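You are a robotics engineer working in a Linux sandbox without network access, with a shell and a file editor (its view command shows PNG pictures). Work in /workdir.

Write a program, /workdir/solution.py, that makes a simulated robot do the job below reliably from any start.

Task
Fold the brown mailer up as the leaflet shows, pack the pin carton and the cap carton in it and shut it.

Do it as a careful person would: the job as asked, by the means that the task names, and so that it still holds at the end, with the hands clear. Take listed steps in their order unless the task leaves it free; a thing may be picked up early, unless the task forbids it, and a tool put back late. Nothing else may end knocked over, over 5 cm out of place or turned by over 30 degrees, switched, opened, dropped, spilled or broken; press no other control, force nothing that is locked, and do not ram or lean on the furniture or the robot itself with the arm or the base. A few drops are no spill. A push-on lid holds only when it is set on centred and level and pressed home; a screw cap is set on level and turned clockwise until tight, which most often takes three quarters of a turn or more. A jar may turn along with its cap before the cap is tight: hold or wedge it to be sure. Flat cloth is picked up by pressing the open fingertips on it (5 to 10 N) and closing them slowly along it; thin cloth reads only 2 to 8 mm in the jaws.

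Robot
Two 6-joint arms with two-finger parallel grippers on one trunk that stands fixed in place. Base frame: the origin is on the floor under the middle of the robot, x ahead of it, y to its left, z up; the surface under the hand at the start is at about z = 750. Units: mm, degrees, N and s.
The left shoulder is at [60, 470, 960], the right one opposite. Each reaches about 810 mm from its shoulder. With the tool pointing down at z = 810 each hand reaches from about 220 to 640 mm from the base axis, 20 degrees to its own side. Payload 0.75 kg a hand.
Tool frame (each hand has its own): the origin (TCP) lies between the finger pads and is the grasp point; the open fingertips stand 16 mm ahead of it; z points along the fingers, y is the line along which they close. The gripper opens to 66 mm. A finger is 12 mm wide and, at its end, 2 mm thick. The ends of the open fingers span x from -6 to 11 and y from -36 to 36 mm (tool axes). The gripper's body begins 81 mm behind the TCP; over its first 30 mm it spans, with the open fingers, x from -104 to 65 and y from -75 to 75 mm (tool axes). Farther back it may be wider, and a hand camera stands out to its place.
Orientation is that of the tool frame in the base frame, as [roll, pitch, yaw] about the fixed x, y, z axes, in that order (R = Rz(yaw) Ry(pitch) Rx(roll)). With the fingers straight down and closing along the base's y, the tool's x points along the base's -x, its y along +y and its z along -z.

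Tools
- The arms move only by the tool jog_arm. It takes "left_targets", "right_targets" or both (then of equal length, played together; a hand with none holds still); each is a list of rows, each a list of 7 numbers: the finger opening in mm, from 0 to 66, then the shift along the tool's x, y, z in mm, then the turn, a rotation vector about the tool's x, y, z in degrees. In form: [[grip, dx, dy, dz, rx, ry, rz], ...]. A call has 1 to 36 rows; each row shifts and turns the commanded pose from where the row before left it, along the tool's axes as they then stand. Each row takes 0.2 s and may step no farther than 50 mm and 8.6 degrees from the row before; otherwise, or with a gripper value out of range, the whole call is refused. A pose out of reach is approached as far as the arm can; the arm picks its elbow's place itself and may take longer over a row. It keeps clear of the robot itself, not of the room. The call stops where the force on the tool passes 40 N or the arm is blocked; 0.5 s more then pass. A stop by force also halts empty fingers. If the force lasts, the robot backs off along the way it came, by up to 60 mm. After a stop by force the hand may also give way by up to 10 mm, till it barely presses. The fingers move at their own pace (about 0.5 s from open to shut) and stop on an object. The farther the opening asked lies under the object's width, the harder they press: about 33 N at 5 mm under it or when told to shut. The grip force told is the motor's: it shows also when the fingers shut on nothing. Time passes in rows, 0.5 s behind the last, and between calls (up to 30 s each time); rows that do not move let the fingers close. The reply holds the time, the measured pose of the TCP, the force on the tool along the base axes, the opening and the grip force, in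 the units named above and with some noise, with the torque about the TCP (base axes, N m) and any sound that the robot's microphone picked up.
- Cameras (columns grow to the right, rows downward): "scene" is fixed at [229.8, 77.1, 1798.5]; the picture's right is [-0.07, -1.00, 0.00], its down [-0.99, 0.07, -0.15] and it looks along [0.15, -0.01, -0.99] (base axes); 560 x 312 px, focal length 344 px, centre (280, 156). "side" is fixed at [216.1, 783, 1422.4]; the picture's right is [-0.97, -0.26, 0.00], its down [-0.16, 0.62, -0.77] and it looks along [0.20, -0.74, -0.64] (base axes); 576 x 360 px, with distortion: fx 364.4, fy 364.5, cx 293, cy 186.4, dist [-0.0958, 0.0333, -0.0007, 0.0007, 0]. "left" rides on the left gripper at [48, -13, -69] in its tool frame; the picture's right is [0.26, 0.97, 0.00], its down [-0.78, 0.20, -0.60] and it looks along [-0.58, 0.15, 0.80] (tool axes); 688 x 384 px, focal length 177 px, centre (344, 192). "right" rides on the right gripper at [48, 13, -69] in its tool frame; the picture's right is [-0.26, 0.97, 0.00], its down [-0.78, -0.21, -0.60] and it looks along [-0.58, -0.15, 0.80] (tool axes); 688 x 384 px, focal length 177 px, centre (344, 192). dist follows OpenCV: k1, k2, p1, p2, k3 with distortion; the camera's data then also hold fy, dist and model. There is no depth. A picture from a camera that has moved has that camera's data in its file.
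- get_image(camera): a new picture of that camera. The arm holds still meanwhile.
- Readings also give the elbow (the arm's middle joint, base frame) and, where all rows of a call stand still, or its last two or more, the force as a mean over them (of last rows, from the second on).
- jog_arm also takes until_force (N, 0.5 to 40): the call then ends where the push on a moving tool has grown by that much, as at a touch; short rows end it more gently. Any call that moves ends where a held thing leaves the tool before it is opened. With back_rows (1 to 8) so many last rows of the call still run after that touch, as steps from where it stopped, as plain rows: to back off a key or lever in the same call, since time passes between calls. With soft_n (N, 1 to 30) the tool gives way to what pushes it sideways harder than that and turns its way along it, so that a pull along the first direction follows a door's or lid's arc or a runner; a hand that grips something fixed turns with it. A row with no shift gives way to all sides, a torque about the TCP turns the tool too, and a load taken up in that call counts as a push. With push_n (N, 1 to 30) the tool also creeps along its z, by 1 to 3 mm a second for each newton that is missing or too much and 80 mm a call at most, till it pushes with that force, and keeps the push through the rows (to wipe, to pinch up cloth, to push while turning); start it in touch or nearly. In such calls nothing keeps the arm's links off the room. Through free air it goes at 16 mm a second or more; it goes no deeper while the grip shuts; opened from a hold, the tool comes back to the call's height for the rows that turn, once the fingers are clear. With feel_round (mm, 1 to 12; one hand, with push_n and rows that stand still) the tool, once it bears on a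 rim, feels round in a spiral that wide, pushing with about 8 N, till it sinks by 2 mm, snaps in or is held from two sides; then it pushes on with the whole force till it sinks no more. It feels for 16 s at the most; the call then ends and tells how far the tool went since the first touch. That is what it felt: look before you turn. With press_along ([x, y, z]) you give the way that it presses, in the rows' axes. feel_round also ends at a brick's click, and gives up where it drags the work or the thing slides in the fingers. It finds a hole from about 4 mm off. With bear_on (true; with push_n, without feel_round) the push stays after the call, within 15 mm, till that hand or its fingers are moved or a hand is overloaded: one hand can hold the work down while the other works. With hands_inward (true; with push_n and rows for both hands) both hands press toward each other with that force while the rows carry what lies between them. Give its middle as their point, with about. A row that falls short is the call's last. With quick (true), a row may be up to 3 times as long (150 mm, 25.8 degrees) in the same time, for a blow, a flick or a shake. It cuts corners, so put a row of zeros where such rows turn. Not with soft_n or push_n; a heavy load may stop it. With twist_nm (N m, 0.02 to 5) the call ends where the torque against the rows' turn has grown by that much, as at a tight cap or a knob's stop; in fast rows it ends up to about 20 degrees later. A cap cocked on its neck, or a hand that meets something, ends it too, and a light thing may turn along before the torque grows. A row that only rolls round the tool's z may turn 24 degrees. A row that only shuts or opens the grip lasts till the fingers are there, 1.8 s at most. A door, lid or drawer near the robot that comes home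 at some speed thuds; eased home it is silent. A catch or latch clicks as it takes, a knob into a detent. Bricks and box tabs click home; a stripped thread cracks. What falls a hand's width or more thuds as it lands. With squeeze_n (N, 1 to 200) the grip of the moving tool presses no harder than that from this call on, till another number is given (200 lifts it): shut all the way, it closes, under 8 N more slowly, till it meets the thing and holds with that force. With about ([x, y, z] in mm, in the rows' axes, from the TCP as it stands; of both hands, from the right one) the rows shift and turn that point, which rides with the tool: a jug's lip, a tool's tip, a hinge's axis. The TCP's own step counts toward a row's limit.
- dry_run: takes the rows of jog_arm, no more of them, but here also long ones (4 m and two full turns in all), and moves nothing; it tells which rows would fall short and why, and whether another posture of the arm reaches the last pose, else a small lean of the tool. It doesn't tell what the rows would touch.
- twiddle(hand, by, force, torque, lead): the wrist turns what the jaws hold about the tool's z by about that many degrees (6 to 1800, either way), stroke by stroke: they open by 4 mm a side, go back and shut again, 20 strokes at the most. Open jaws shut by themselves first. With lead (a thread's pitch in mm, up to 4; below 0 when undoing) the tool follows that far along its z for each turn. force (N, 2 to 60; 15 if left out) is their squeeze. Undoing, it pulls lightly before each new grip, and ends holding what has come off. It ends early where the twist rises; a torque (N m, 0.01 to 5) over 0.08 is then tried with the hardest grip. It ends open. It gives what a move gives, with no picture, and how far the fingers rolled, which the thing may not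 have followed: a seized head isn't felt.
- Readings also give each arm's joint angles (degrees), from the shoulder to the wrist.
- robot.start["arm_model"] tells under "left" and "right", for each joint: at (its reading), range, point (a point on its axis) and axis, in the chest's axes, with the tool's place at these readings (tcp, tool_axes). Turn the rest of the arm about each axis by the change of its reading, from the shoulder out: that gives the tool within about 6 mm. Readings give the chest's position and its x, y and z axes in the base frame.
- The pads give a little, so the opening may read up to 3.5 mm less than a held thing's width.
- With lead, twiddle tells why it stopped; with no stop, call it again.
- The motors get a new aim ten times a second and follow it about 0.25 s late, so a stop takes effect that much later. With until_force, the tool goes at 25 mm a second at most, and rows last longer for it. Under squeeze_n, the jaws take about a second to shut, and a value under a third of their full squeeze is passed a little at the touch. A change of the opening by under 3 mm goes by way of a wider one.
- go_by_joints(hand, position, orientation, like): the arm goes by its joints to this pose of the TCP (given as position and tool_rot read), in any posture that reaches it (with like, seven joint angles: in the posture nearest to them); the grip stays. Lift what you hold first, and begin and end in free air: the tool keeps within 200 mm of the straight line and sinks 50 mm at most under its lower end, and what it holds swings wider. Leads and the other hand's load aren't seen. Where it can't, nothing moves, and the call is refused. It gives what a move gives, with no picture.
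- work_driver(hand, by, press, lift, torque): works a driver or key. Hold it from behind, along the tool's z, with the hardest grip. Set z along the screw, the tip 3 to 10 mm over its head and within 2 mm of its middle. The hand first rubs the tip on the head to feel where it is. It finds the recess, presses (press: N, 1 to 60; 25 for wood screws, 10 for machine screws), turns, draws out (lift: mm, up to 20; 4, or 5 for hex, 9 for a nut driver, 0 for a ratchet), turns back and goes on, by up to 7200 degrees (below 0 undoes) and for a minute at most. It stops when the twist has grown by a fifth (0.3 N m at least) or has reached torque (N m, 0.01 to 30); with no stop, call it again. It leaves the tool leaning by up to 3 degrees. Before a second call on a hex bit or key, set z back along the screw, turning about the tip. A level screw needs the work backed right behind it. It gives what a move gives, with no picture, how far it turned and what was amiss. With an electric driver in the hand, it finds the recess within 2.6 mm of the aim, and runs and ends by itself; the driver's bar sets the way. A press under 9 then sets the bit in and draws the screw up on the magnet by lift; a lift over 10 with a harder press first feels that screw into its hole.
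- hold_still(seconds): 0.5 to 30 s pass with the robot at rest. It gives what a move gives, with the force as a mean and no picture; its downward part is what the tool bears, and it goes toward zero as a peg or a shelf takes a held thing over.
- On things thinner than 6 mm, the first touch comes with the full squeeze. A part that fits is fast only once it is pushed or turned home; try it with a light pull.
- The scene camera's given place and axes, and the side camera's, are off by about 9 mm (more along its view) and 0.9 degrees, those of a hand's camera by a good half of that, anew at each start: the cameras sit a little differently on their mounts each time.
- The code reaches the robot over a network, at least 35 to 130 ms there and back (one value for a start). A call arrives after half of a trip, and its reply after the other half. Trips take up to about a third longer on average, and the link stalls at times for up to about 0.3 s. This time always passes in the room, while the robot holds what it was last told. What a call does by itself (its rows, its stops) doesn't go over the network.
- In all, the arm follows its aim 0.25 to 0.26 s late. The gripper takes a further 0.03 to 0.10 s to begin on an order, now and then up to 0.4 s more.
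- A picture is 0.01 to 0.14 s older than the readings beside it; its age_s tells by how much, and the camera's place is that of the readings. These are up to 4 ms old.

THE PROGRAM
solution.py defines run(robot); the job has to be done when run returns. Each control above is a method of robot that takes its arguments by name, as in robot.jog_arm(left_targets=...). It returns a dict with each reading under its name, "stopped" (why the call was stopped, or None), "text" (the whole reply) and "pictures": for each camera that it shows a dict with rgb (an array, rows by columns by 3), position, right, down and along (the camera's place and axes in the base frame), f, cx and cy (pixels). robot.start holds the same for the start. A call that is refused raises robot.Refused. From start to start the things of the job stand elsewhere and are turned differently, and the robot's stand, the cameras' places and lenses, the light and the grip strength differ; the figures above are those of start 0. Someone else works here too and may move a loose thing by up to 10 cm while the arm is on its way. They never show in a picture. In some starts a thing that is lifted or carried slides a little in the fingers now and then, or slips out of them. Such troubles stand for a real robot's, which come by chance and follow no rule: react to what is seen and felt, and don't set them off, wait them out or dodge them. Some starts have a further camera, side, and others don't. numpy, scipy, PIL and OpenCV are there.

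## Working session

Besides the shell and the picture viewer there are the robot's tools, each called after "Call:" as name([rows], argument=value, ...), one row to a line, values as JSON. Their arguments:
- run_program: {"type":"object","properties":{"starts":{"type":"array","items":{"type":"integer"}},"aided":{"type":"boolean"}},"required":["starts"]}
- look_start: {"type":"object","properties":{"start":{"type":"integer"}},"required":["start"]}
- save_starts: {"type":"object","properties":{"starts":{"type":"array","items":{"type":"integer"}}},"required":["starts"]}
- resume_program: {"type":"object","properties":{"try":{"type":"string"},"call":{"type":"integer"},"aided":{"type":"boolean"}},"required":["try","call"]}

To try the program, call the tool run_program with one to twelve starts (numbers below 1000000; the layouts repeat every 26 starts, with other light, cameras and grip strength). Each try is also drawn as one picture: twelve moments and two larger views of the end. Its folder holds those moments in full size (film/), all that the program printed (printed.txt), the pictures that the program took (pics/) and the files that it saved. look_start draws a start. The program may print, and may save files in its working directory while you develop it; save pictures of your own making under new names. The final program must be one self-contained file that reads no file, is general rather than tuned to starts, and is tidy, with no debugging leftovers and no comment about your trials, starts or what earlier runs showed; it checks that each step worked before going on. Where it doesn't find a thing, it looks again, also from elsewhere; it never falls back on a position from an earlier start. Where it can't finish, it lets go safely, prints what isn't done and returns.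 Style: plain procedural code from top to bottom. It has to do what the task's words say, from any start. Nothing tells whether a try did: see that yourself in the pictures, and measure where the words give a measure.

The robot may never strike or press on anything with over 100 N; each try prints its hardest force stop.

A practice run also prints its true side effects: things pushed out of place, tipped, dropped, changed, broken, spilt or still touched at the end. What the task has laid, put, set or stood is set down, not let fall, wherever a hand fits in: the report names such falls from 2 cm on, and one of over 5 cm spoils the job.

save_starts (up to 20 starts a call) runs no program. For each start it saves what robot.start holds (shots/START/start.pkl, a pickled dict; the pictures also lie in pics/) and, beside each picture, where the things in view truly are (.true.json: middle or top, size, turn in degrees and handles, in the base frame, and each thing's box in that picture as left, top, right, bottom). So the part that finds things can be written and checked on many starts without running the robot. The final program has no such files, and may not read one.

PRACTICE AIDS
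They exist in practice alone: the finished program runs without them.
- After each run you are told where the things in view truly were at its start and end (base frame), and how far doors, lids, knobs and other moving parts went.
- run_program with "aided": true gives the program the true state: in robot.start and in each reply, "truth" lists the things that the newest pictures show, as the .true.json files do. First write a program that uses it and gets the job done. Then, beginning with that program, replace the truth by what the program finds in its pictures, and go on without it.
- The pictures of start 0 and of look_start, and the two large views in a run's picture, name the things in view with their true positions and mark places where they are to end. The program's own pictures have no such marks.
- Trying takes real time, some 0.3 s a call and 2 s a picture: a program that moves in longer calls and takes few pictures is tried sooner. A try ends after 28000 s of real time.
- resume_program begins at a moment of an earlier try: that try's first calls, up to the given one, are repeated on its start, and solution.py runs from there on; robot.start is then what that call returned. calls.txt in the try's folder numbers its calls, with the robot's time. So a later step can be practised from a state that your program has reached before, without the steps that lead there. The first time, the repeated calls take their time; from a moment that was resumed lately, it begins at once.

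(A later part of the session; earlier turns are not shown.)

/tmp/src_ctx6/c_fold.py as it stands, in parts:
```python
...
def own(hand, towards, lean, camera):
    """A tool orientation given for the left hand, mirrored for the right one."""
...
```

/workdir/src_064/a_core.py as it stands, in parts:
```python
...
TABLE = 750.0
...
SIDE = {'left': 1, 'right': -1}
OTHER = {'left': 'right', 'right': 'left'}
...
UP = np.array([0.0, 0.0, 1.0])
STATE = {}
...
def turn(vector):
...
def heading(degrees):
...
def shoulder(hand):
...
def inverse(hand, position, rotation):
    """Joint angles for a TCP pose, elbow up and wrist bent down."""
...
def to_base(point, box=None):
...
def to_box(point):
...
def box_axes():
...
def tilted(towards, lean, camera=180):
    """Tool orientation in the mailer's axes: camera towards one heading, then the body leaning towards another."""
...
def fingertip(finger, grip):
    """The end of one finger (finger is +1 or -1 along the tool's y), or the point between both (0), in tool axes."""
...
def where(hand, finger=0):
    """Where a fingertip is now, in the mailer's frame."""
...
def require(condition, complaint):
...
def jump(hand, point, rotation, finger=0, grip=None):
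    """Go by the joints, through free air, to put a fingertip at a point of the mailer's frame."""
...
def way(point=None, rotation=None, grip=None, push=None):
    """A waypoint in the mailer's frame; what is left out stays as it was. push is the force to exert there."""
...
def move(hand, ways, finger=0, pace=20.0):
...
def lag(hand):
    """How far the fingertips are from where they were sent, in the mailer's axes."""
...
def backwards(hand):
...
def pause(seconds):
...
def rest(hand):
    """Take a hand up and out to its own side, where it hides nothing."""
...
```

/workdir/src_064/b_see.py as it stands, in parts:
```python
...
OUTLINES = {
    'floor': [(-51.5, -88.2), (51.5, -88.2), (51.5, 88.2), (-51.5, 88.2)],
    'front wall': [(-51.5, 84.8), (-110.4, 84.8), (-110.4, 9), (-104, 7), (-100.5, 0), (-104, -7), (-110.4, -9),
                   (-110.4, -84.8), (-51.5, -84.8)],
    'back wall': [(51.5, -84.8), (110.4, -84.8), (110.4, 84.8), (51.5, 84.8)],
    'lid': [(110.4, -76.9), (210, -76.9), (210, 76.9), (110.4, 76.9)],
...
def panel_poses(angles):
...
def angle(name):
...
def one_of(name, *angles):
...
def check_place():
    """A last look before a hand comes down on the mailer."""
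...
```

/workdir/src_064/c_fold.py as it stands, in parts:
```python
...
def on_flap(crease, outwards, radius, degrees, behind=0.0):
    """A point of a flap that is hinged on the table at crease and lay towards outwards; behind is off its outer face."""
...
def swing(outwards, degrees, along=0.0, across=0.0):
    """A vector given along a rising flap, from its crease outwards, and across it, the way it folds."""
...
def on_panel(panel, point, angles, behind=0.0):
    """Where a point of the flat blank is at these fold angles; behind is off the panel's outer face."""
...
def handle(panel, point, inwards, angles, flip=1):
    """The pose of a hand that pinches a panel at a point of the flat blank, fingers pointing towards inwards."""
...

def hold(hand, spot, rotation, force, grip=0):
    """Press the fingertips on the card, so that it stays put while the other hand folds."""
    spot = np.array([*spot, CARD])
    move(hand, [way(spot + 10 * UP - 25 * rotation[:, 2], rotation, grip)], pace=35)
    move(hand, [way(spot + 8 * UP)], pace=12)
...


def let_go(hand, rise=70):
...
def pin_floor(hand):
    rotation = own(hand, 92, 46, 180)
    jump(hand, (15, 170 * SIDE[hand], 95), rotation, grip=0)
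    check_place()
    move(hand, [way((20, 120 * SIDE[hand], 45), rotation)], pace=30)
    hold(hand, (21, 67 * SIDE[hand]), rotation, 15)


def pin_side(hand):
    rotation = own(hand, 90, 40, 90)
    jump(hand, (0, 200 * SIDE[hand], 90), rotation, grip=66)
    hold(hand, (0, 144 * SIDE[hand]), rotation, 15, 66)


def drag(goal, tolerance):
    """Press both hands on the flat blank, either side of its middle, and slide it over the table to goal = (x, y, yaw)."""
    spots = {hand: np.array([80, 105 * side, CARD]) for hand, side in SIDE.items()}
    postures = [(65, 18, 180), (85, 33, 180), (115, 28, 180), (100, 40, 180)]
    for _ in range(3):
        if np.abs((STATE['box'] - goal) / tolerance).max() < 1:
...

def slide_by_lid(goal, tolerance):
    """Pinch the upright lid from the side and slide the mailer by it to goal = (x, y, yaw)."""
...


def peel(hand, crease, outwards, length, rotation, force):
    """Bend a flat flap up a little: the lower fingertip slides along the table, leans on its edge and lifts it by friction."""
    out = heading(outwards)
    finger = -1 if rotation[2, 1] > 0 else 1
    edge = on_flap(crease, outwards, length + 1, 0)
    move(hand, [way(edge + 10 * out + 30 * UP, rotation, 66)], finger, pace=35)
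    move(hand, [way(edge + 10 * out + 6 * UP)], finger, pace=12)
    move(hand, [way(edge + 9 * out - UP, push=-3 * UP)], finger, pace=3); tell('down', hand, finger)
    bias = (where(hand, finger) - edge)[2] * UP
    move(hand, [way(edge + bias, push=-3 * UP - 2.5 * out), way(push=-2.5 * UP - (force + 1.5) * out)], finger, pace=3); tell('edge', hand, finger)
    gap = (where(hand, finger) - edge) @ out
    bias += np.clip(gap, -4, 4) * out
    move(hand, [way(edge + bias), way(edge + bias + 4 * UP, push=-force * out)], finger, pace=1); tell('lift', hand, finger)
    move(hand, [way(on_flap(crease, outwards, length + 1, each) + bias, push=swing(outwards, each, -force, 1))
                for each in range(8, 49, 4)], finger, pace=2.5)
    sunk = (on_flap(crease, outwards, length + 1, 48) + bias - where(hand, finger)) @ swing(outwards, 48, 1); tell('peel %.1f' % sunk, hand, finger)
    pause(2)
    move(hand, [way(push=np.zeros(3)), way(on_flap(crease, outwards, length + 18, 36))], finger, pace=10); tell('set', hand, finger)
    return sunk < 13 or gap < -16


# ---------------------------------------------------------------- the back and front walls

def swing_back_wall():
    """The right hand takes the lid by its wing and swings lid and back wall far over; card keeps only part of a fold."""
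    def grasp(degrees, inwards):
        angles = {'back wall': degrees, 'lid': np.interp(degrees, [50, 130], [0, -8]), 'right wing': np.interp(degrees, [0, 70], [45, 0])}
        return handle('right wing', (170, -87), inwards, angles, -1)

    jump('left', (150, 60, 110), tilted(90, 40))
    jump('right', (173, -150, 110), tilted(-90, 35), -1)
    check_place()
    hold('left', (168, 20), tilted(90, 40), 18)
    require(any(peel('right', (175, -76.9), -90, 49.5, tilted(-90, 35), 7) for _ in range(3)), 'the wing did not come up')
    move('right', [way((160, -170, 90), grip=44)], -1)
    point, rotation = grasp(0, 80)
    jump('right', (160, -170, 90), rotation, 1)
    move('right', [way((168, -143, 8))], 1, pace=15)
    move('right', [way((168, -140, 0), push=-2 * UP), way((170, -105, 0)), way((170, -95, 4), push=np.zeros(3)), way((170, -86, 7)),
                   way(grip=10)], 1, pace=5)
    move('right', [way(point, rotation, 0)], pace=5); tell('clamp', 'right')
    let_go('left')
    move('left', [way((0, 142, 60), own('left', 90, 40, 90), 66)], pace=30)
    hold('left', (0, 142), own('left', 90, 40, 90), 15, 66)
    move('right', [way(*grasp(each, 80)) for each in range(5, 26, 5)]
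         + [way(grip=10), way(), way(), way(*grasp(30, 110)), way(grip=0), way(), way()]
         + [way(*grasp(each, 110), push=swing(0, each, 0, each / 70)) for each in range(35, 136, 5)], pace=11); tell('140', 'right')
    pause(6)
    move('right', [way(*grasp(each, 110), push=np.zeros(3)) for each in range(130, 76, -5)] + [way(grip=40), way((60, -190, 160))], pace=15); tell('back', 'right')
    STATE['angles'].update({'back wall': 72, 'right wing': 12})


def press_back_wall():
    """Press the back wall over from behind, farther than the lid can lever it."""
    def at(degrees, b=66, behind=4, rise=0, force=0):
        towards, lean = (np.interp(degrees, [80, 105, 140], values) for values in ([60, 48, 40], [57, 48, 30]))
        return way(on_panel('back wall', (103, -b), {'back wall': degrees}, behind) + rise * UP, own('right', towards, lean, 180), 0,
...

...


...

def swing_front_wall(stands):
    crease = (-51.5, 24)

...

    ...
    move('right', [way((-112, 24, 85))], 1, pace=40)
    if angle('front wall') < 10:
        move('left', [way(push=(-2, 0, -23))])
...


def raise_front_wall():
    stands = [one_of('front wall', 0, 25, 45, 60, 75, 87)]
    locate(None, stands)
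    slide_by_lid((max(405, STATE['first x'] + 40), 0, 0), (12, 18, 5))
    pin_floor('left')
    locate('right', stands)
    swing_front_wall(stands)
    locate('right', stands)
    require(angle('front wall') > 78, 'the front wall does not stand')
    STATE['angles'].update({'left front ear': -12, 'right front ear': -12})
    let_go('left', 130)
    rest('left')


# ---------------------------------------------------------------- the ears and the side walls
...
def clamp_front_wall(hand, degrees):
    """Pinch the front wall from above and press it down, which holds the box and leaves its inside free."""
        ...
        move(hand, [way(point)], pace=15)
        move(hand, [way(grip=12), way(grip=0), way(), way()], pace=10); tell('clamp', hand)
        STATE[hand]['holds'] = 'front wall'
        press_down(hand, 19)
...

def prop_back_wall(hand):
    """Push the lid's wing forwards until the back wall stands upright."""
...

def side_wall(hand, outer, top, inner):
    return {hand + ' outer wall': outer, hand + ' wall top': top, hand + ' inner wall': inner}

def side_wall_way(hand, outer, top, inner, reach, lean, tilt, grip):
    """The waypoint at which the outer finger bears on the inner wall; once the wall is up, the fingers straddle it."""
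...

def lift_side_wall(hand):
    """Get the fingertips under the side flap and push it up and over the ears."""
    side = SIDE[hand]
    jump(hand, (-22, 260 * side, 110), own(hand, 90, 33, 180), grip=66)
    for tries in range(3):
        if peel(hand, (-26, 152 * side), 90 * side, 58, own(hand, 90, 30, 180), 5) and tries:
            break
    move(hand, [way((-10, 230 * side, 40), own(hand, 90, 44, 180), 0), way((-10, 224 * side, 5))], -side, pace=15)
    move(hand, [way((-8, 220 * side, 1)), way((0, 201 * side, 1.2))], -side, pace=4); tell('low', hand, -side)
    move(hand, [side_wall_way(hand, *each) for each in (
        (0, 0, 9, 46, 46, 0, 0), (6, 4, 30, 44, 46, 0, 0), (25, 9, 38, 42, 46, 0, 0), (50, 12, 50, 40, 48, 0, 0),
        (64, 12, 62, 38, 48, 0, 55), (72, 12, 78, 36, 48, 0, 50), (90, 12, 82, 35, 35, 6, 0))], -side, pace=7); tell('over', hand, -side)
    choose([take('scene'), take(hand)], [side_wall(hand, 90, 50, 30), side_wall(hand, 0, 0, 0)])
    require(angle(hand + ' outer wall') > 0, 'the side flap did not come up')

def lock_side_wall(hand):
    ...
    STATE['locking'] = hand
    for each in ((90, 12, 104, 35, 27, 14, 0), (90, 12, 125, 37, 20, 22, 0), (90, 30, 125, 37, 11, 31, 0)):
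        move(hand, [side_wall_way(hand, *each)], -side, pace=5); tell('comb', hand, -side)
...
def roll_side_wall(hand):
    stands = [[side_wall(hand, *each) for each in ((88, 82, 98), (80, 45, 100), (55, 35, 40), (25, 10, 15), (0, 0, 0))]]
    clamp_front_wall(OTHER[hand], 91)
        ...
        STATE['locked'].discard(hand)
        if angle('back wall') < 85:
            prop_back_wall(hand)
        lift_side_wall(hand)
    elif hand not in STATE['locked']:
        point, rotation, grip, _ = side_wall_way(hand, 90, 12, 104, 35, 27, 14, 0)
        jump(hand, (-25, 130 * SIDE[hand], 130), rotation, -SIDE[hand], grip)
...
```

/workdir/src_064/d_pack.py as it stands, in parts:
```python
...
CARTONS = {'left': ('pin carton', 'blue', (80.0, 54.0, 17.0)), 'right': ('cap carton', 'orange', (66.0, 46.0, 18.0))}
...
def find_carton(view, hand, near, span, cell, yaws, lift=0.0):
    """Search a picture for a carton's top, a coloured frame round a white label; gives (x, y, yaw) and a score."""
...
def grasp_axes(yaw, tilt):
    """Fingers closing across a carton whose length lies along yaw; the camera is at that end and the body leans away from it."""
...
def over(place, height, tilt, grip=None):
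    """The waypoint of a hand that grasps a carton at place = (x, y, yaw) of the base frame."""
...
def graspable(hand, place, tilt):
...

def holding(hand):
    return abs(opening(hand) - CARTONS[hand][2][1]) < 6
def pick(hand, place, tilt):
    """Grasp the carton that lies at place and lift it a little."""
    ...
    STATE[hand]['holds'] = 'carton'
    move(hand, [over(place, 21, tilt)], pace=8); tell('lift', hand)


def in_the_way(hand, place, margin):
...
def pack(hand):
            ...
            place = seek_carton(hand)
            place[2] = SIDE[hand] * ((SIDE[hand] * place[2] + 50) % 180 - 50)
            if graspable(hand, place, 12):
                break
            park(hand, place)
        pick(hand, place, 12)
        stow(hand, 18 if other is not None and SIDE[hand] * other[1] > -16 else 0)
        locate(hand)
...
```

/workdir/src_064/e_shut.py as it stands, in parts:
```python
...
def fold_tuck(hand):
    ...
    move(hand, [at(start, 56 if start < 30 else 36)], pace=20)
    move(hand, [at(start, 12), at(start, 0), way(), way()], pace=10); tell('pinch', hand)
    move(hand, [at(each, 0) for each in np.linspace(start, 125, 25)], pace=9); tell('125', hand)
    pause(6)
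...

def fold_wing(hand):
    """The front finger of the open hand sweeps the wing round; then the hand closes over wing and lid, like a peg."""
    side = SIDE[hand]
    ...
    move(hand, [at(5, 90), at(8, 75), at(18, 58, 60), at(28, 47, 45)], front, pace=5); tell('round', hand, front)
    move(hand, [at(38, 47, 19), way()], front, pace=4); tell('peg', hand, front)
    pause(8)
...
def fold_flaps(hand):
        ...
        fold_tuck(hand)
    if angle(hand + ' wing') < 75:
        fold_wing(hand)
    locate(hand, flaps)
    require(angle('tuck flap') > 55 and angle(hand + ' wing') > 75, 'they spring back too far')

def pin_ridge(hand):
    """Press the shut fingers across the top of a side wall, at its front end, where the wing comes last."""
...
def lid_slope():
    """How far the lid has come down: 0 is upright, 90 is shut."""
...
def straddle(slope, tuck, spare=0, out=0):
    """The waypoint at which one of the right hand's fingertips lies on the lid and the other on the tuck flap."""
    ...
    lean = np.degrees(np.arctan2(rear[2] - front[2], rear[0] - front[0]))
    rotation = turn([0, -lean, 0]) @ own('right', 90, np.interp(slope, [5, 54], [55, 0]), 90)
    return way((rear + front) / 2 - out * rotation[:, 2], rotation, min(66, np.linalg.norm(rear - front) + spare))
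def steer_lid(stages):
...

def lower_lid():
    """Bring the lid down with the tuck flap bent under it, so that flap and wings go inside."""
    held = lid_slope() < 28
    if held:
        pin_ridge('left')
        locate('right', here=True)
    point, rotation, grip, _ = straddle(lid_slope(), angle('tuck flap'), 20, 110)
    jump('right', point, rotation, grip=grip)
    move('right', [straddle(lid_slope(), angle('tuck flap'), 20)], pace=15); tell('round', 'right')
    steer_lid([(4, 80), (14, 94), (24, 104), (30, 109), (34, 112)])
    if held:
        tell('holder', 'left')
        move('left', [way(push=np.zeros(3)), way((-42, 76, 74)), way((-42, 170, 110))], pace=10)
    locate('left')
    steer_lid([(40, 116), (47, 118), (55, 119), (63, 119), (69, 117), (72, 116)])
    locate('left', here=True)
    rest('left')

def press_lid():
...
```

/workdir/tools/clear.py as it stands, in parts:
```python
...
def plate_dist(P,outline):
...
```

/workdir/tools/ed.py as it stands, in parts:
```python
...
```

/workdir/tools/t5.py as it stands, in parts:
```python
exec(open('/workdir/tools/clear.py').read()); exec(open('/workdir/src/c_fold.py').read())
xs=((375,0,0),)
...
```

```bash
cd /workdir && cat > /tmp/e1.py <<'EOF'
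exec(open('/workdir/tools/ed.py').read())
fn('c_fold','pin_side','''
def pin_side(hand):
    rotation = own(hand, 90, 46, 180)
    jump(hand, (0, 190 * SIDE[hand], 90), rotation, grip=0)
    hold(hand, (0, 131 * SIDE[hand]), rotation, 19)


def pinch(hand, panel):
    move(hand, [way(grip=12), way(grip=0), way(), way()], pace=10); tell('pinch ' + panel, hand)
    require(opening(hand) > 1, 'the %s is not in the fingers' % panel)
''')
ed('c_fold','''def hold(hand, spot, rotation, force, grip=0):''','''def hold(hand, spot, rotation, force):''',
 '''rotation[:, 2], rotation, grip)], pace=35)''','''rotation[:, 2], rotation, 0)], pace=35)''',
 '''    jump(hand, (15, 170 * SIDE[hand], 95), rotation, grip=0)
    check_place()
''','''    jump(hand, (15, 170 * SIDE[hand], 95), rotation, grip=0)
''')
fn('c_fold','slide_by_lid','''
def lid_grasp(hand, back=0):
    """The pose that pinches the upright lid from the side, or holds it leaning back by so many degrees."""
    angles = {**STATE['angles'], 'back wall': angle('back wall') - back}
    return handle('lid', (160, 58 * SIDE[hand]), -108 * SIDE[hand], angles, SIDE[hand])


def pinch_lid(hand):
    point, rotation = lid_grasp(hand)
    jump(hand, point - 170 * rotation[:, 2], rotation, grip=50)
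    check_place()
    move(hand, [way(*lid_grasp(hand))], pace=20)
    pinch(hand, 'lid')


def leave_lid(hand):
    move(hand, [way(grip=50), way(), way(where(hand) + 170 * backwards(hand))], pace=20)


def slide_by_lid(goal, tolerance):
    """Slide the mailer by its upright lid to goal = (x, y, yaw)."""
    for _ in range(3):
        if np.abs((STATE['box'] - goal) / tolerance).max() < 1:
            return
        hand = 'left' if STATE['box'][1] > -40 else 'right'
        pinch_lid(hand)
        STATE['box'] = np.array(goal, float)
        point, rotation = lid_grasp(hand)
        move(hand, [way(point + UP, rotation)], pace=9); tell('slid', hand)
        leave_lid(hand)
        locate()
    require(np.abs((STATE['box'] - goal) / tolerance).max() < 1.6, 'the mailer did not slide into place')
''')
fn('c_fold','peel','''
def peel(hand, crease, outwards, length, rotation, force):
    """Bend a flat flap up a little: the lower fingertip slides along the table, leans on its edge and lifts it by friction.

    Tells whether the flap was up already, so that the fingertip went under it."""
    out = heading(outwards)
    finger = -1 if rotation[2, 1] > 0 else 1
    edge = on_flap(crease, outwards, length + 1, 0)
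    move(hand, [way(edge + 10 * out + 30 * UP, rotation, 66)], finger, pace=35)
    move(hand, [way(edge + 10 * out + 6 * UP)], finger, pace=12)
    move(hand, [way(edge + 9 * out - UP, push=-3 * UP)], finger, pace=3); tell('down', hand, finger)
    bias = (where(hand, finger) - edge)[2] * UP
    move(hand, [way(edge + bias, push=-3 * UP - 2.5 * out), way(push=-2.5 * UP - (force + 1.5) * out)], finger, pace=3); tell('edge', hand, finger)
    gap = (where(hand, finger) - edge) @ out
    if gap > -20:
        bias += np.clip(gap, -4, 4) * out
        move(hand, [way(edge + bias), way(edge + bias + 4 * UP, push=-force * out)], finger, pace=1); tell('lift', hand, finger)
        move(hand, [way(on_flap(crease, outwards, length + 1, each) + bias, push=swing(outwards, each, -force, 1))
                    for each in range(8, 49, 4)], finger, pace=2.5); tell('peel %.1f' % gap, hand, finger)
        pause(2)
    move(hand, [way(push=np.zeros(3)), way(on_flap(crease, outwards, length + 18, 36))], finger, pace=10); tell('set %.1f' % gap, hand, finger)
    return gap <= -20
''')
fn('c_fold','swing_back_wall','''
def swing_back_wall():
    """The right hand takes the lid by its wing and swings lid and back wall far over; card keeps only part of a fold.

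    On the way it bends the wing straight again, so that the side flap can pass it later."""
    def grasp(degrees, inwards):
        angles = {'back wall': degrees, 'lid': np.interp(degrees, [50, 130], [0, -8]),
                  'right wing': np.interp(degrees, [0, 70, 85], [45, 0, -14])}
        return handle('right wing', (170, -87), inwards, angles, -1)

    jump('left', (150, 60, 110), tilted(90, 40))
    jump('right', (173, -150, 110), tilted(-90, 35), -1)
    check_place()
    hold('left', (168, 20), tilted(90, 40), 18)
    peel('right', (175, -76.9), -90, 49.5, tilted(-90, 35), 7)
    move('right', [way((160, -170, 90))], -1)
    point, rotation = grasp(0, 80)
    jump('right', (160, -170, 90), rotation, 1)
    move('right', [way((168, -143, 8))], 1, pace=15)
    move('right', [way((168, -138, 2)), way((170, -105, 2)), way((170, -95, 4)), way((170, -86, 7))], 1, pace=5); tell('under', 'right', 1)
    require(np.linalg.norm(lag('right')) < 15, 'the wing did not come up')
    move('right', [way(grip=10)], 1, pace=7)
    move('right', [way(point, rotation, 0), way(), way()], pace=5); tell('clamp', 'right')
    require(opening('right') > 1, 'the wing is not in the fingers')
    let_go('left')
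    pin_side('left')
    move('right', [way(*grasp(each, 80)) for each in range(5, 26, 5)]
         + [way(grip=10), way(), way(), way(*grasp(30, 110)), way(grip=0), way(), way()]
         + [way(*grasp(each, 110), push=swing(0, each, 0, each / 70)) for each in range(35, 136, 5)], pace=11); tell('140', 'right')
    pause(6)
    move('right', [way(*grasp(each, 110), push=np.zeros(3)) for each in range(130, 76, -5)] + [way(grip=40), way((60, -190, 160))], pace=15); tell('back', 'right')
    STATE['angles'].update({'back wall': 72, 'right wing': 0})
''')
fn('c_fold','press_back_wall','''
def behind_back_wall(hand, degrees, b=66, behind=4, rise=0, force=0):
    """The waypoint at which the shut fingers bear on the back wall from behind, just under the lid."""
    towards, lean = (np.interp(degrees, [80, 105, 140], values) for values in ([60, 48, 40], [57, 48, 30]))
    point = on_panel('back wall', (103, SIDE[hand] * b), {'back wall': degrees}, behind) + rise * UP
    return way(point, own(hand, towards, lean, 180), 0, swing(0, degrees, 0, force))


def get_behind_back_wall(hand):
    start = min(angle('back wall'), 78)
    jump(hand, (20, 240 * SIDE[hand], 130), own(hand, 70, 50, 180), grip=0)
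    move(hand, [behind_back_wall(hand, start, *each) for each in ((190, 22, 30), (120, 20), (66, 14))], pace=25); tell('behind', hand)
    return start


def leave_back_wall(hand):
    move(hand, [behind_back_wall(hand, 82, *each) for each in ((66, 12), (130, 18), (200, 20, 50))], pace=15); tell('back', hand)


def press_back_wall():
    """Press the back wall over from behind, farther than the lid can lever it."""
    start = get_behind_back_wall('right')
    move('right', [behind_back_wall('right', each, force=each / 100) for each in np.linspace(start, 139, 11)], pace=6); tell('140', 'right')
    move('right', [way(where('right') + swing(0, 140, 0, 10), push=swing(0, 158, 0, 14))], pace=3); tell('147', 'right')
    pause(25)
    move('right', [behind_back_wall('right', each) for each in range(140, 85, -6)], pace=15)
    leave_back_wall('right')
    STATE['angles'].update({'back wall': 86, 'left back ear': -10, 'right back ear': -10})


def prop_back_wall(hand):
    """Nudge the back wall upright; a fold that has been pushed open stays slack until then."""
    get_behind_back_wall(hand)
    move(hand, [behind_back_wall(hand, 84), behind_back_wall(hand, 94, force=1)], pace=4); tell('prop', hand)
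    move(hand, [behind_back_wall(hand, 82)], pace=2)
    leave_back_wall(hand)
    STATE['angles']['back wall'] = 87
''')
s=open('/workdir/src/c_fold.py').read()
i=s.rindex('def prop_back_wall'); j=s.index('def side_wall(')
open('/workdir/src/c_fold.py','w').write(s[:i]+s[j:])
fn('c_fold','swing_front_wall','''
def wedge_front_wall():
    """Tip the mailer back by its lid, put the right hand's lower fingertip under the front wall and pin the floor down again."""
    rotation = tilted(180, 26, -90)
    pinch_lid('left')
    jump('right', (-110, -150, 130), rotation, 1, 66)
    move('right', [way((-128, 24, 85))], 1, pace=40)
    move('left', [way(*lid_grasp('left', each)) for each in range(5, 31, 5)], pace=6); tell('tipped', 'left')
    move('right', [way((-128, 24, 40)), way((-120, 24, 18)), way((-97, 24, 13))], 1, pace=8); tell('under', 'right', 1)
    move('left', [way(*lid_grasp('left', each)) for each in range(25, 4, -5)], pace=5); tell('lowered', 'left')
    leave_lid('left')
    pin_floor('left')


def swing_front_wall():
    crease = (-51.5, 24)

    def at(degrees, force):
        lean, grip = (np.interp(degrees, [20, 40, 70, 115], values) for values in ([26, 30, 38, 50], [66, 66, 55, 26]))
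        return way(on_flap(crease, 180, 47, degrees), tilted(180, lean, -90), grip, swing(180, degrees, 0, force))

    move('right', [at(each, each / 70) for each in range(20, 46, 5)], 1, pace=5); tell('45', 'right', 1)
    move('right', [at(each, each / 70) for each in range(50, 141, 5)] + [at(143, 6)], 1, pace=7); tell('140', 'right', 1)
    pause(9)
    move('right', [at(140, 0), way(on_flap(crease, 180, 52, 115, 2), grip=50), way(on_flap(crease, 180, 60, 80, 6), grip=66),
                   way((-90, 10, 110)), way((-80, -150, 140))], 1, pace=12); tell('front', 'right', 1)
''')
fn('c_fold','raise_front_wall','''
def raise_front_wall():
    stands = [one_of('front wall', 0, 25, 45, 60, 75, 87)]
    locate(None, stands)
    slide_by_lid((max(405, STATE['first x'] + 40), 0, 0), (12, 18, 5))
    locate('right', stands)
    wedge_front_wall()
    swing_front_wall()
    locate('right', stands)
    require(angle('front wall') > 78, 'the front wall does not stand')
    STATE['angles'].update({'left front ear': -8, 'right front ear': -8})
    let_go('left', 130)
    rest('left')
''')
ed('c_fold','''        move(hand, [way(grip=12), way(grip=0), way(), way()], pace=10); tell('clamp', hand)
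        STATE[hand]['holds'] = 'front wall\'''','''        pinch(hand, 'front wall')
        STATE[hand]['holds'] = 'front wall\'''')
fn('c_fold','side_wall_way','''
def side_wall_way(hand, b, z, lean, tilt, grip):
    """A waypoint of the fingertip that bears on the side flap; once the wall is up, the other one goes down outside it."""
    return way((tilt / 4, SIDE[hand] * b, z), turn([0, -tilt, 0]) @ own(hand, 90, lean, 180), grip)
''')
fn('c_fold','lift_side_wall','''
def lift_side_wall(hand):
    """Get the fingertips under the side flap and push it up and over the ears."""
    side = SIDE[hand]
    jump(hand, (-22, 260 * side, 110), own(hand, 90, 33, 180), grip=66)
    require(any(peel(hand, (-26, 152 * side), 90 * side, 58, own(hand, 90, 30, 180), 5) for _ in range(4)), 'the side flap lies flat')
    move(hand, [way((-10, 230 * side, 40), own(hand, 90, 44, 180), 0), way((-10, 224 * side, 6))], -side, pace=15)
    move(hand, [way((-8, 220 * side, 2.5)), way((0, 201 * side, 2.5))], -side, pace=4); tell('low', hand, -side)
    move(hand, [side_wall_way(hand, *each) for each in ((200, 6, 46, 0, 0), (189, 35, 46, 0, 0), (162, 67, 46, 0, 0), (118, 84, 48, 0, 0),
                                                        (89, 78, 48, 0, 55), (75, 70, 48, 0, 50), (52, 66, 35, 6, 45))], -side, pace=7); tell('over', hand, -side)
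    require(np.linalg.norm(lag(hand)) < 16, 'the side flap caught on something')
    choose([take('scene'), take(hand)], [side_wall(hand, 90, 50, 30), side_wall(hand, 0, 0, 0)])
    require(angle(hand + ' outer wall') > 0, 'the side flap did not come up')
''')
ed('c_fold','''((90, 12, 104, 35, 27, 14, 0), (90, 12, 125, 37, 20, 22, 0), (90, 30, 125, 37, 11, 31, 0))''','''((54, 54, 27, 14, 38), (60, 42, 20, 22, 30), (67, 34, 11, 31, 21))''',
'''side_wall_way(hand, 90, 12, 104, 35, 27, 14, 0)''','''side_wall_way(hand, 54, 54, 27, 14, 38)''',
'''(55, 35, 40), (25, 10, 15), (0, 0, 0))]]''','''(55, 35, 40), (50, 5, 3), (25, 10, 15), (0, 0, 0))],
              one_of(hand + ' wing', 0, 20, 45, 75)]''',
'''        if angle('back wall') < 85:
            prop_back_wall(hand)
''','''        if angle('back wall') < 87 and not STATE['locked']:
            prop_back_wall(hand)
''')

ed('d_pack','''    move(hand, [over(place, 21, tilt)], pace=8); tell('lift', hand)
''','''    move(hand, [over(place, 21, tilt)], pace=8); tell('lift', hand)
    return place
''',
'''            place[2] = SIDE[hand] * ((SIDE[hand] * place[2] + 50) % 180 - 50)
''','''            place[2] = easy_yaw(hand, place)
''',
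'''        pick(hand, place, 12)
        stow(hand, 18''','''        stow(hand, pick(hand, place, 12), 18''',
'''def holding(hand):''','''def easy_yaw(hand, place):
    """Of the two ways round to grasp a carton, the one from which the wrist can turn it into the box."""
    x, y = place[:2] - shoulder(hand)[:2]
    bearing = np.degrees(np.arctan2(y, x))
    return bearing + SIDE[hand] * ((SIDE[hand] * (place[2] - bearing) - 30) % 180 + 30)


def holding(hand):''')
fn('d_pack','stow','''
def stow(hand, place, lift):
    """Carry the carton held at place over the side wall and set it down on its half of the floor, or lift mm higher.

    In the box the hand leans inwards, to keep its outer finger off the wall."""
    side, width = SIDE[hand], CARTONS[hand][2][1]
    b = side * (57 - width / 2)

    def leaning(degrees):
        return turn([side * degrees, 0, 0]) @ grasp_axes(0, 12)

    beside = [*to_base((np.clip(where(hand)[0], 10, 130), side * 295, 0))[:2], STATE['box'][2]]
    move(hand, [over(each, 24, 12) for each in np.linspace(place, beside, 5)[1:]] + [way((10, side * 190, 24))], pace=16)
    check_place()
    move(hand, [way((0, side * 160, 80), leaning(0)), way((0, b + side, 80))], pace=20); tell('above', hand)
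    require(holding(hand), 'the %s slipped out of the fingers' % CARTONS[hand][0])
    tip = where(hand)
    place, score = find_carton(take(hand), hand, to_base(tip), (30, 8), 1.5, STATE['box'][2] + np.arange(-9, 10, 3), tip[2] - 6)
    a = 1 + (np.clip(tip[0] - to_box((*place[:2], TABLE))[0], -22, 16) if score > 0.4 else 0); tell('held %.1f %.2f' % (a, score))
    move(hand, [way((a, b + side, 30 + lift), leaning(4)), way((a, b, 16 + lift), leaning(5)), way((a, b, 9.5 + lift))], pace=6); tell('down', hand)
    require(lag(hand)[2] < 9, 'the %s caught on something' % CARTONS[hand][0])
    STATE[hand]['holds'] = None
    move(hand, [way(None, leaning(8), width + 4), way(), way()], pace=6); tell('open', hand)
    move(hand, [way((a, b, 34 + lift))], pace=6)
    move(hand, [way((-5, b + side * 3, 90), leaning(0)), way((-30, side * 150, 130))], pace=20); tell('out', hand)
''')

ed('e_shut','at(38, 47, 19)','at(38, 47, 16)',
'''    if angle(hand + ' wing') < 75:
        fold_wing(hand)
''','''    fold_wing(hand)
''',
'''np.interp(slope, [5, 54], [55, 0])''','''np.interp(slope, [5, 47, 72], [55, 28, 8])''',
'''    move(hand, [at(start, 12), at(start, 0), way(), way()], pace=10); tell('pinch', hand)
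''','''    pinch(hand, 'tuck flap')
''')
fn('e_shut','pin_ridge','''
def pin_front_wall(hand):
    """Press the shut fingers across the front wall's top edge, clear of the wings' way."""
    rotation = own(hand, 125, 64, 125)
    spot = np.array([-42, 22 * SIDE[hand], 61])
    jump(hand, spot + 30 * UP - 110 * rotation[:, 2], rotation, grip=0)
    check_place()
    move(hand, [way(spot + 14 * UP, rotation)], pace=15)
    move(hand, [way(spot), way(push=-14 * UP)], pace=3); tell('pinned', hand)
    require(lag(hand)[2] > -5, 'the finger missed the front wall')
''')
fn('e_shut','lower_lid','''
def lower_lid():
    """Bring the lid down with the tuck flap bent under it, so that flap and wings go inside."""
    held = lid_slope() < 36
    if held:
        pin_front_wall('left')
        locate('right', here=True)
    point, rotation, grip, _ = straddle(lid_slope(), angle('tuck flap'), 20, 110)
    jump('right', point, rotation, grip=grip)
    move('right', [straddle(lid_slope(), angle('tuck flap'), 20)], pace=15); tell('round', 'right')
    steer_lid([(4, 80), (14, 94), (24, 104), (32, 111), (40, 116), (46, 119)])
    if held:
        tell('holder', 'left')
        move('left', [way(push=np.zeros(3)), way(where('left') + (-8, 8, 7)), way((-75, 130, 110))], pace=10)
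    steer_lid([(55, 121), (63, 121), (69, 118), (72, 116)])
    rest('left')
''')
EOF
python3 /tmp/e1.py && cat > /tmp/m5.py <<'E'
def opening(h): return {'carton':STATE[h]['grip']+5}.get(STATE[h]['holds'],max(8,STATE[h]['grip']))
LOCK={**side_wall('left',90,82,98),**side_wall('right',90,82,98),'front wall':89,'back wall':87,**{s+' %s ear'%e:88 for s in SIDE for e in('back','front')}}
for x in (326,385):
    print('-- back',x); setup((x,0,0),{}); swing_back_wall(); ONLY='JUMP'; locate('right'); ONLY=None; SKIP={'back wall'}; press_back_wall(); SKIP=set()
for x in (395,480):
    print('-- front',x); setup((x,0,0),{'back wall':86}); locate('right'); SKIP={'lid'}; wedge_front_wall(); ONLY='JUMP'; swing_front_wall(); ONLY=None; SKIP=set()
EARS={'front wall':89,'back wall':80,**{s+' %s ear'%e:88 for s in SIDE for e in('back','front')}}
for h in SIDE:
    print('-- prop',h); setup((378,0,0),EARS); ONLY='JUMP'; clamp_front_wall(OTHER[h],91); locate(h); ONLY=None; prop_back_wall(h)
    globals()['peel']=lambda *a: True
    lift_side_wall(h)
E
python3 tools/mock.py < /tmp/m5.py
```

```text
-- back 326
swing_back_wall:172 r JUMP q7=160 
press_back_wall:209>get_behind_back_wall:199 r move f/Rwing 4@11; cam/Rwing 1@11
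press_back_wall:210 r move f/lid 0@2; f/Rwing 0@0; t/lid 0@1; t/Rwing 0@1; f/Rback ear 0@9; t/Rback ear 0@1; cam/Rwing 0@2; rail/Rwing 0@4; rail/tuck flap 0@8; rail/lid 0@11; motor/Rwing 0@19; motor/lid 0@21; motor/tuck flap 7@21
press_back_wall:211 r move f/Rwing 7@0; motor/lid 0@0; motor/Rwing 0@0
press_back_wall:213 r move motor/lid 0@1; motor/Rwing 0@0; motor/tuck flap 7@3; f/Rwing 0@5; f/lid 0@5; rail/lid 0@5; rail/tuck flap 0@5; rail/Rwing 0@5; f/Rback ear 0@10; t/lid 0@11; t/Rwing 0@12; t/Rback ear 0@11; cam/Rwing 1@12
press_back_wall:214>leave_back_wall:204 r move f/lid 0@0; f/Rwing 0@0; t/lid 0@0; t/Rwing 0@0; f/Rback ear 5@0; t/Rback ear 0@1; rail/Rwing 5@0; cam/Rwing 0@0
-- back 385Traceback (most recent call last):
  File "/workdir/tools/mock.py", line 76, in <module>
    exec(sys.stdin.read())
    ~~~~^^^^^^^^^^^^^^^^^^
  File "<string>", line 4, in <module>
  File "/workdir/src/c_fold.py", line 168, in swing_back_wall
    hold('left', (168, 20), tilted(90, 40), 18)
    ~~~~^^^^^^^^^^^^^^^^^^^^^^^^^^^^^^^^^^^^^^^
  File "/workdir/src/c_fold.py", line 36, in hold
    move(hand, [way(spot, push=-force * UP)], pace=3); tell('hold', hand)
    ~~~~^^^^^^^^^^^^^^^^^^^^^^^^^^^^^^^^^^^^^^^^^^^^^
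  File "<string>", line 271, in move
  File "<string>", line 259, in plan
  File "<string>", line 153, in require
Trouble: the left hand cannot reach there
```

```bash
cd /workdir && python3 - <<'E'
import json,glob
o=[]
for s in list(range(26))+list(range(100,120)):
    f=glob.glob(f'shots/{s}/pics/*scene*.true.json')[0]; t=json.load(open(f))
    t=t if isinstance(t,list) else t.get('things',t)
    d={x['name']:x for x in t}; m=d['brown mailer']
    o.append((s,round(m['centre'][0]),round(m['centre'][1]),round(m['yaw']+90),[ (n[:7],round(x['centre'][0]),round(x['centre'][1])) for n,x in d.items() if 'leaf' in n or 'carton' in n]))
for x in sorted(o[:26],key=lambda r:r[1]): print(*x)
print(sorted(r[1] for r in o[26:]))
E
cat > /tmp/m5.py <<'E'
setup((378,0,0),{})
def clear(hand,deg,towards,lean,cam,b=66,ears=0,wing=0,lid=0,box=(378,0,0)):
    STATE['box']=np.array(box,float)
    ang={'back wall':deg,'lid':lid,hand+' wing':wing,hand+' back ear':ears}
    pt=on_panel('back wall',(103,SIDE[hand]*b),ang,4); R=box_axes()@own(hand,towards,lean,cam); p=to_base(pt)-R@fingertip(0,0)
    poses=panel_poses(ang); o={}
    for k,P in pts(hand,p,R,0).items():
        for n in ('lid',hand+' wing','tuck flap',hand+' back ear'):
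            if k[0]!='t': o[k[:3]+'/'+n[-4:]]=min(o.get(k[:3]+'/'+n[-4:],99),plate_dist((P-poses[n][1])@poses[n][0],OUTLINES[n]).min())
        o[k[:3]+'/tab']=P[:,2].min()
    return inverse(hand,p,R).round(0)[1:],{k:int(v) for k,v in o.items() if v<14}
for deg,t,l in ((72,60,57),(80,60,57),(92,54,53),(105,48,48),(120,45,40),(140,40,30)):
    print(deg,*clear('right',deg,t,l,180,box=(326,0,0)))
for cam in (180,150,120):
  for t,l in ((60,57),(50,60),(45,60),(55,65)):
    for box in ((326,0,0),(378,0,0)):
      print(cam,t,l,box[0],*clear('right',76,t,l,cam,box=box))
E
python3 tools/mock.py < /tmp/m5.py
```

```text
11 300 -83 24 [('pin car', 385, 143), ('cap car', 295, -326)]
1 306 10 -35 [('pin car', 358, 284), ('cap car', 309, -301)]
4 307 38 -20 [('pin car', 419, 330), ('cap car', 497, -163)]
6 309 -25 -13 [('pin car', 427, 301), ('cap car', 285, -317)]
15 317 61 6 [('pin car', 315, 365), ('cap car', 522, -155)]
7 321 -55 -34 [('pin car', 410, 285), ('cap car', 319, -334)]
12 326 -7 20 [('pin car', 315, 318), ('cap car', 348, -275)]
24 346 37 -26 [('pin car', 424, 312), ('cap car', 383, -277)]
5 347 13 -7 [('pin car', 307, 330), ('cap car', 402, -326)]
13 347 -62 7 [('pin car', 370, 231), ('cap car', 527, -260)]
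25 347 -86 34 [('pin car', 380, 179), ('cap car', 339, -471)]
16 351 62 15 [('pin car', 439, 362), ('cap car', 479, -260)]
9 355 -44 13 [('pin car', 342, 241), ('cap car', 569, -387)]
3 359 -51 -4 [('pin car', 306, 294), ('cap car', 465, -283)]
19 360 138 -7 [('pin car', 527, 322), ('cap car', 332, -237)]
10 361 147 -26 [('pin car', 364, 397), ('cap car', 528, -188)]
22 370 -129 -19 [('pin car', 535, 178), ('cap car', 441, -466)]
23 371 30 4 [('pin car', 373, 336), ('cap car', 301, -339)]
20 373 -95 -10 [('pin car', 306, 253), ('cap car', 452, -442)]
18 378 11 29 [('pin car', 554, 363), ('cap car', 473, -344)]
0 386 25 29 [('pin car', 337, 367), ('cap car', 389, -240)]
17 386 21 -34 [('pin car', 605, 187), ('cap car', 337, -223)]
2 390 0 -24 [('pin car', 494, 417), ('cap car', 373, -272)]
8 395 -1 1 [('pin car', 552, 268), ('cap car', 401, -291)]
14 397 -9 -29 [('pin car', 347, 316), ('cap car', 417, -237)]
21 406 -31 -25 [('pin car', 399, 241), ('cap car', 419, -391)]
[300, 306, 307, 309, 317, 321, 326, 346, 347, 347, 347, 355, 359, 361, 370, 371, 386, 390, 395, 397]
72 [50. 80. 63. 70. -5.] {'f+1/lid': 0, 'f+1/wing': 0, 'f+1/ ear': 12, 'f-1/lid': 9, 'f-1/wing': 0, 'f-1/ ear': 3, 'rai/wing': 6, 'cam/wing': 0}
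80 [49. 82. 64. 69. -6.] {'f+1/lid': 2, 'f+1/wing': 1, 'f+1/ ear': 13, 'f-1/lid': 10, 'f-1/wing': 0, 'f-1/ ear': 3, 'cam/wing': 1}
92 [48. 80. 57. 71.  2.] {'f+1/lid': 7, 'f+1/wing': 6, 'f-1/lid': 10, 'f-1/wing': 4, 'f-1/ ear': 7, 'cam/wing': 9}
105 [48. 78. 51. 72. 10.] {'f+1/lid': 12, 'f+1/wing': 12, 'f-1/lid': 12, 'f-1/wing': 8, 'f-1/ ear': 12}
120 [45. 80. 43. 69. 17.] {'f-1/wing': 12}
140 [43. 81. 33. 65. 26.] {}
180 60 57 326 [49. 81. 64. 69. -5.] {'f+1/lid': 0, 'f+1/wing': 0, 'f+1/ ear': 13, 'f-1/lid': 10, 'f-1/wing': 0, 'f-1/ ear': 3, 'rai/wing': 11, 'cam/wing': 0}
180 60 57 378 [57. 64. 60. 76.  2.] {'f+1/lid': 0, 'f+1/wing': 0, 'f+1/ ear': 13, 'f-1/lid': 10, 'f-1/wing': 0, 'f-1/ ear': 3, 'rai/wing': 11, 'cam/wing': 0}
180 50 60 326 [56. 69. 60. 81.  5.] {'f+1/lid': 4, 'f+1/wing': 4, 'f-1/lid': 10, 'f-1/wing': 3, 'f-1/ ear': 6, 'cam/wing': 5}
180 50 60 378 [66. 48. 58. 89. 13.] {'f+1/lid': 4, 'f+1/wing': 4, 'f-1/lid': 10, 'f-1/wing': 3, 'f-1/ ear': 6, 'cam/wing': 5}
180 45 60 326 [59. 63. 57. 86. 11.] {'f+1/lid': 6, 'f+1/wing': 5, 'f-1/lid': 9, 'f-1/wing': 4, 'f-1/ ear': 8, 'cam/wing': 7}
180 45 60 378 [71. 37. 56. 95. 21.] {'f+1/lid': 6, 'f+1/wing': 5, 'f-1/lid': 9, 'f-1/wing': 4, 'f-1/ ear': 8, 'cam/wing': 7}
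180 55 65 326 [55. 74. 67. 79. -4.] {'f+1/lid': 5, 'f+1/wing': 3, 'f+1/ ear': 13, 'f-1/lid': 11, 'f-1/wing': 3, 'f-1/ ear': 3, 'cam/wing': 9}
180 55 65 378 [64. 55. 64. 85.  5.] {'f+1/lid': 5, 'f+1/wing': 3, 'f+1/ ear': 13, 'f-1/lid': 11, 'f-1/wing': 3, 'f-1/ ear': 3, 'cam/wing': 9}
150 60 57 326 [ 49.  81.  64.  69. -35.] {'f+1/lid': 3, 'f+1/wing': 0, 'f+1/ ear': 9, 'f-1/lid': 12, 'f-1/wing': 3, 'f-1/ ear': 5, 'rai/wing': 1, 'cam/wing': 8}
150 60 57 378 [ 57.  64.  60.  76. -28.] {'f+1/lid': 3, 'f+1/wing': 0, 'f+1/ ear': 9, 'f-1/lid': 12, 'f-1/wing': 3, 'f-1/ ear': 5, 'rai/wing': 1, 'cam/wing': 8}
150 50 60 326 [ 56.  69.  60.  81. -25.] {'f+1/lid': 4, 'f+1/wing': 0, 'f+1/ ear': 11, 'f-1/lid': 13, 'f-1/wing': 5, 'f-1/ ear': 8, 'rai/wing': 11, 'cam/wing': 13}
150 50 60 378 [ 66.  48.  58.  89. -17.] {'f+1/lid': 4, 'f+1/wing': 0, 'f+1/ ear': 11, 'f-1/lid': 13, 'f-1/wing': 5, 'f-1/ ear': 8, 'rai/wing': 11, 'cam/wing': 13}
150 45 60 326 [ 59.  63.  57.  86. -19.] {'f+1/lid': 4, 'f+1/wing': 2, 'f+1/ ear': 13, 'f-1/lid': 13, 'f-1/wing': 7, 'f-1/ ear': 10, 'cam/wing': 13}
150 45 60 378 [71. 36. 56. 95. -9.] {'f+1/lid': 4, 'f+1/wing': 2, 'f+1/ ear': 13, 'f-1/lid': 13, 'f-1/wing': 7, 'f-1/ ear': 10, 'cam/wing': 13}
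150 55 65 326 [ 55.  74.  67.  79. -34.] {'f+1/lid': 6, 'f+1/wing': 0, 'f+1/ ear': 8, 'f-1/wing': 6, 'f-1/ ear': 6, 'rai/wing': 9}
150 55 65 378 [ 64.  55.  64.  85. -25.] {'f+1/lid': 6, 'f+1/wing': 0, 'f+1/ ear': 8, 'f-1/wing': 6, 'f-1/ ear': 6, 'rai/wing': 9}
120 60 57 326 [ 49.  81.  64.  69. -65.] {'f+1/lid': 3, 'f+1/wing': 0, 'f+1/ ear': 6, 'f-1/wing': 9, 'f-1/ ear': 7, 'rai/wing': 0}
120 60 57 378 [ 57.  64.  60.  75. -58.] {'f+1/lid': 3, 'f+1/wing': 0, 'f+1/ ear': 6, 'f-1/wing': 9, 'f-1/ ear': 7, 'rai/wing': 0}
120 50 60 326 [ 56.  69.  60.  81. -55.] {'f+1/lid': 6, 'f+1/wing': 0, 'f+1/ ear': 9, 'f-1/wing': 11, 'f-1/ ear': 10, 'rai/wing': 5}
120 50 60 378 [ 66.  48.  58.  89. -47.] {'f+1/lid': 6, 'f+1/wing': 0, 'f+1/ ear': 9, 'f-1/wing': 11, 'f-1/ ear': 10, 'rai/wing': 5}
120 45 60 326 [ 59.  63.  57.  86. -49.] {'f+1/lid': 6, 'f+1/wing': 1, 'f+1/ ear': 10, 'f-1/wing': 11, 'f-1/ ear': 11, 'rai/wing': 6}
120 45 60 378 [ 71.  37.  56.  95. -39.] {'f+1/lid': 6, 'f+1/wing': 1, 'f+1/ ear': 10, 'f-1/wing': 11, 'f-1/ ear': 11, 'rai/wing': 6}
120 55 65 326 [ 55.  74.  67.  79. -64.] {'f+1/lid': 7, 'f+1/wing': 0, 'f+1/ ear': 6, 'f-1/wing': 12, 'f-1/ ear': 9, 'rai/wing': 7}
120 55 65 378 [ 64.  55.  64.  85. -55.] {'f+1/lid': 7, 'f+1/wing': 0, 'f+1/ ear': 6, 'f-1/wing': 12, 'f-1/ ear': 9, 'rai/wing': 7}
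```

```bash
cd /workdir && python3 - <<'EOF'
exec(open('/workdir/tools/ed.py').read())
ed('c_fold','([60, 48, 40], [57, 48, 30])','([52, 48, 40], [60, 48, 30])',"(103, SIDE[hand] * b), {'back wall': degrees}","(102, SIDE[hand] * b), {'back wall': degrees}",'own(hand, towards, lean, 180), 0, swing(0','own(hand, towards, lean, 172), 0, swing(0')
EOF
cat > /tmp/m5.py <<'E'
def opening(h): return {'carton':STATE[h]['grip']+5}.get(STATE[h]['holds'],max(8,STATE[h]['grip']))
LOCK={**side_wall('left',90,82,98),**side_wall('right',90,82,98),'front wall':89,'back wall':87,**{s+' %s ear'%e:88 for s in SIDE for e in('back','front')}}
for x in (326,366):
    print('-- back',x); setup((x,0,0),{}); swing_back_wall(); ONLY='JUMP'; locate('right'); press_back_wall(); ONLY=None
for x in (395,460):
    print('-- front',x); setup((x,0,0),{'back wall':86}); locate('right'); SKIP={'lid'}; wedge_front_wall(); ONLY='JUMP'; swing_front_wall(); ONLY=None; SKIP=set()
EARS={'front wall':89,'back wall':80,**{s+' %s ear'%e:88 for s in SIDE for e in('back','front')}}
for h in SIDE:
    print('-- prop',h); setup((388,0,0),EARS); ONLY='JUMP'; clamp_front_wall(OTHER[h],91); locate(h); ONLY=None; prop_back_wall(h)
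    globals()['peel']=lambda *a: True
    lift_side_wall(h)
for h,pl in (('left',(560,267,90)),('right',(560,-267,-90)),('left',(470,330,40)),('left',(470,330,0)),('right',(332,-337,-30)),('right',(300,-337,10)),('left',(306,330,-10))):
    setup((380,0,0),{**LOCK,'right wing':0}); pl=np.array(pl,float); pl[2]=easy_yaw(h,pl); print('-- stow',h,pl,graspable(h,pl,12))
    R=grasp_axes(pl[2],12); STATE[h].update(goal=(np.array([*pl[:2],771])-R@fingertip(0,50),R),grip=50)
    find_carton=lambda *a:(np.zeros(3),0); stow(h,pl,0)
for x in (366,390):
  print('-- shut'); setup((x,0,0),{**LOCK,'left wing':88,'right wing':88,'tuck flap':72}); locate('right'); lower_lid(); press_lid()
E
python3 tools/mock.py < /tmp/m5.py
```

```text
-- back 326
swing_back_wall:172 r JUMP q7=160 
-- back 366
swing_back_wall:172 r JUMP q7=165 
swing_back_wall:173 r move q7=163 
swing_back_wall:174 r move q7=166 
swing_back_wall:176 r move q7=165 
swing_back_wall:177 r move q7=158 
-- front 395
pinch_lid:109>pinch:57 l move f/Lwing 0@2; t/Lwing 0@2
wedge_front_wall:250 l move f/Lwing 0@0; t/Lwing 0@0
wedge_front_wall:251 r move rail/robot 5@8; f/robot 26@5
wedge_front_wall:252 l move f/Lwing 0@6; t/Lwing 0@9
wedge_front_wall:253>leave_lid:113 l move f/Lwing 1@0; t/Lwing 2@0
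pin_floor:47>hold:35 l move f/Lback ear 5@2; motor/Lwing 3@2
pin_floor:47>hold:36 l move f/Lback ear 5@3; motor/Lwing 3@0
swing_front_wall:264 r move rail/robot 29@0
swing_front_wall:267 r move rail/robot 26@8
-- front 460
pinch_lid:109>pinch:57 l move f/Lwing 0@2; t/Lwing 0@2
wedge_front_wall:250 l move f/Lwing 0@0; t/Lwing 0@0Traceback (most recent call last):
  File "/workdir/tools/mock.py", line 76, in <module>
    exec(sys.stdin.read())
    ~~~~^^^^^^^^^^^^^^^^^^
  File "<string>", line 6, in <module>
  File "/workdir/src/c_fold.py", line 250, in wedge_front_wall
    move('left', [way(*lid_grasp('left', each)) for each in range(5, 31, 5)], pace=6); tell('tipped', 'left')
    ~~~~^^^^^^^^^^^^^^^^^^^^^^^^^^^^^^^^^^^^^^^^^^^^^^^^^^^^^^^^^^^^^^^^^^^^^^^^^^^^^
  File "<string>", line 271, in move
  File "<string>", line 259, in plan
  File "<string>", line 153, in require
Trouble: the left hand cannot reach there
```

```bash
cd /workdir && python3 - <<'EOF'
exec(open('/workdir/tools/ed.py').read())
ed('c_fold','way((-128, 24, 85))','way((-120, 24, 85))','way((-128, 24, 40)), way((-120, 24, 18)), way((-97, 24, 13))','way((-120, 24, 35)), way((-114, 24, 17)), way((-97, 24, 13))',
"slide_by_lid((max(405, STATE['first x'] + 40), 0, 0), (12, 18, 5))","slide_by_lid((416, 5, 0), (9, 15, 5))",
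"    rotation = tilted(180, 26, -90)\n    pinch_lid","    rotation = tilted(180, 24, -90)\n    pinch_lid","([26, 30, 38, 50], [66, 66, 55, 26])","([24, 30, 38, 50], [66, 66, 55, 26])")
EOF
sed -i 's/for x in (395,460)/for x in (402,432)/' /tmp/m5.py; python3 tools/mock.py < /tmp/m5.py
```

```text
-- back 326
swing_back_wall:172 r JUMP q7=160 
-- back 366
swing_back_wall:172 r JUMP q7=165 
swing_back_wall:173 r move q7=163 
swing_back_wall:174 r move q7=166 
swing_back_wall:176 r move q7=165 
swing_back_wall:177 r move q7=158 
-- front 402
pinch_lid:109>pinch:57 l move f/Lwing 0@2; t/Lwing 0@2
wedge_front_wall:250 l move f/Lwing 0@0; t/Lwing 0@0
wedge_front_wall:251 r move rail/robot 21@8
wedge_front_wall:252 l move f/Lwing 0@6; t/Lwing 0@9
wedge_front_wall:253>leave_lid:113 l move f/Lwing 1@0; t/Lwing 2@0
pin_floor:47>hold:35 l move f/Lback ear 5@2; motor/Lwing 3@2
pin_floor:47>hold:36 l move f/Lback ear 5@3; motor/Lwing 3@0
-- front 432
pinch_lid:109>pinch:57 l move f/Lwing 0@2; t/Lwing 0@2
wedge_front_wall:250 l move f/Lwing 0@0; t/Lwing 0@0
wedge_front_wall:252 l move f/Lwing 0@6; t/Lwing 0@9
wedge_front_wall:253>leave_lid:113 l move f/Lwing 1@0; t/Lwing 2@0
pin_floor:47>hold:35 l move f/Lback ear 5@2; motor/Lwing 3@2
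pin_floor:47>hold:36 l move f/Lback ear 5@3; motor/Lwing 3@0
-- prop leftTraceback (most recent call last):
  File "/workdir/tools/mock.py", line 76, in <module>
    exec(sys.stdin.read())
    ~~~~^^^^^^^^^^^^^^^^^^
  File "<string>", line 9, in <module>
  File "/workdir/src/c_fold.py", line 220, in prop_back_wall
    get_behind_back_wall(hand)
    ~~~~~~~~~~~~~~~~~~~~^^^^^^
  File "/workdir/src/c_fold.py", line 199, in get_behind_back_wall
    move(hand, [behind_back_wall(hand, start, *each) for each in ((190, 22, 30), (120, 20), (66, 14))], pace=25); tell('behind', hand)
    ~~~~^^^^^^^^^^^^^^^^^^^^^^^^^^^^^^^^^^^^^^^^^^^^^^^^^^^^^^^^^^^^^^^^^^^^^^^^^^^^^^^^^^^^^^^^^^^^^^^^^^^^^^^^
  File "<string>", line 271, in move
  File "<string>", line 259, in plan
  File "<string>", line 153, in require
Trouble: the left hand cannot reach there
```

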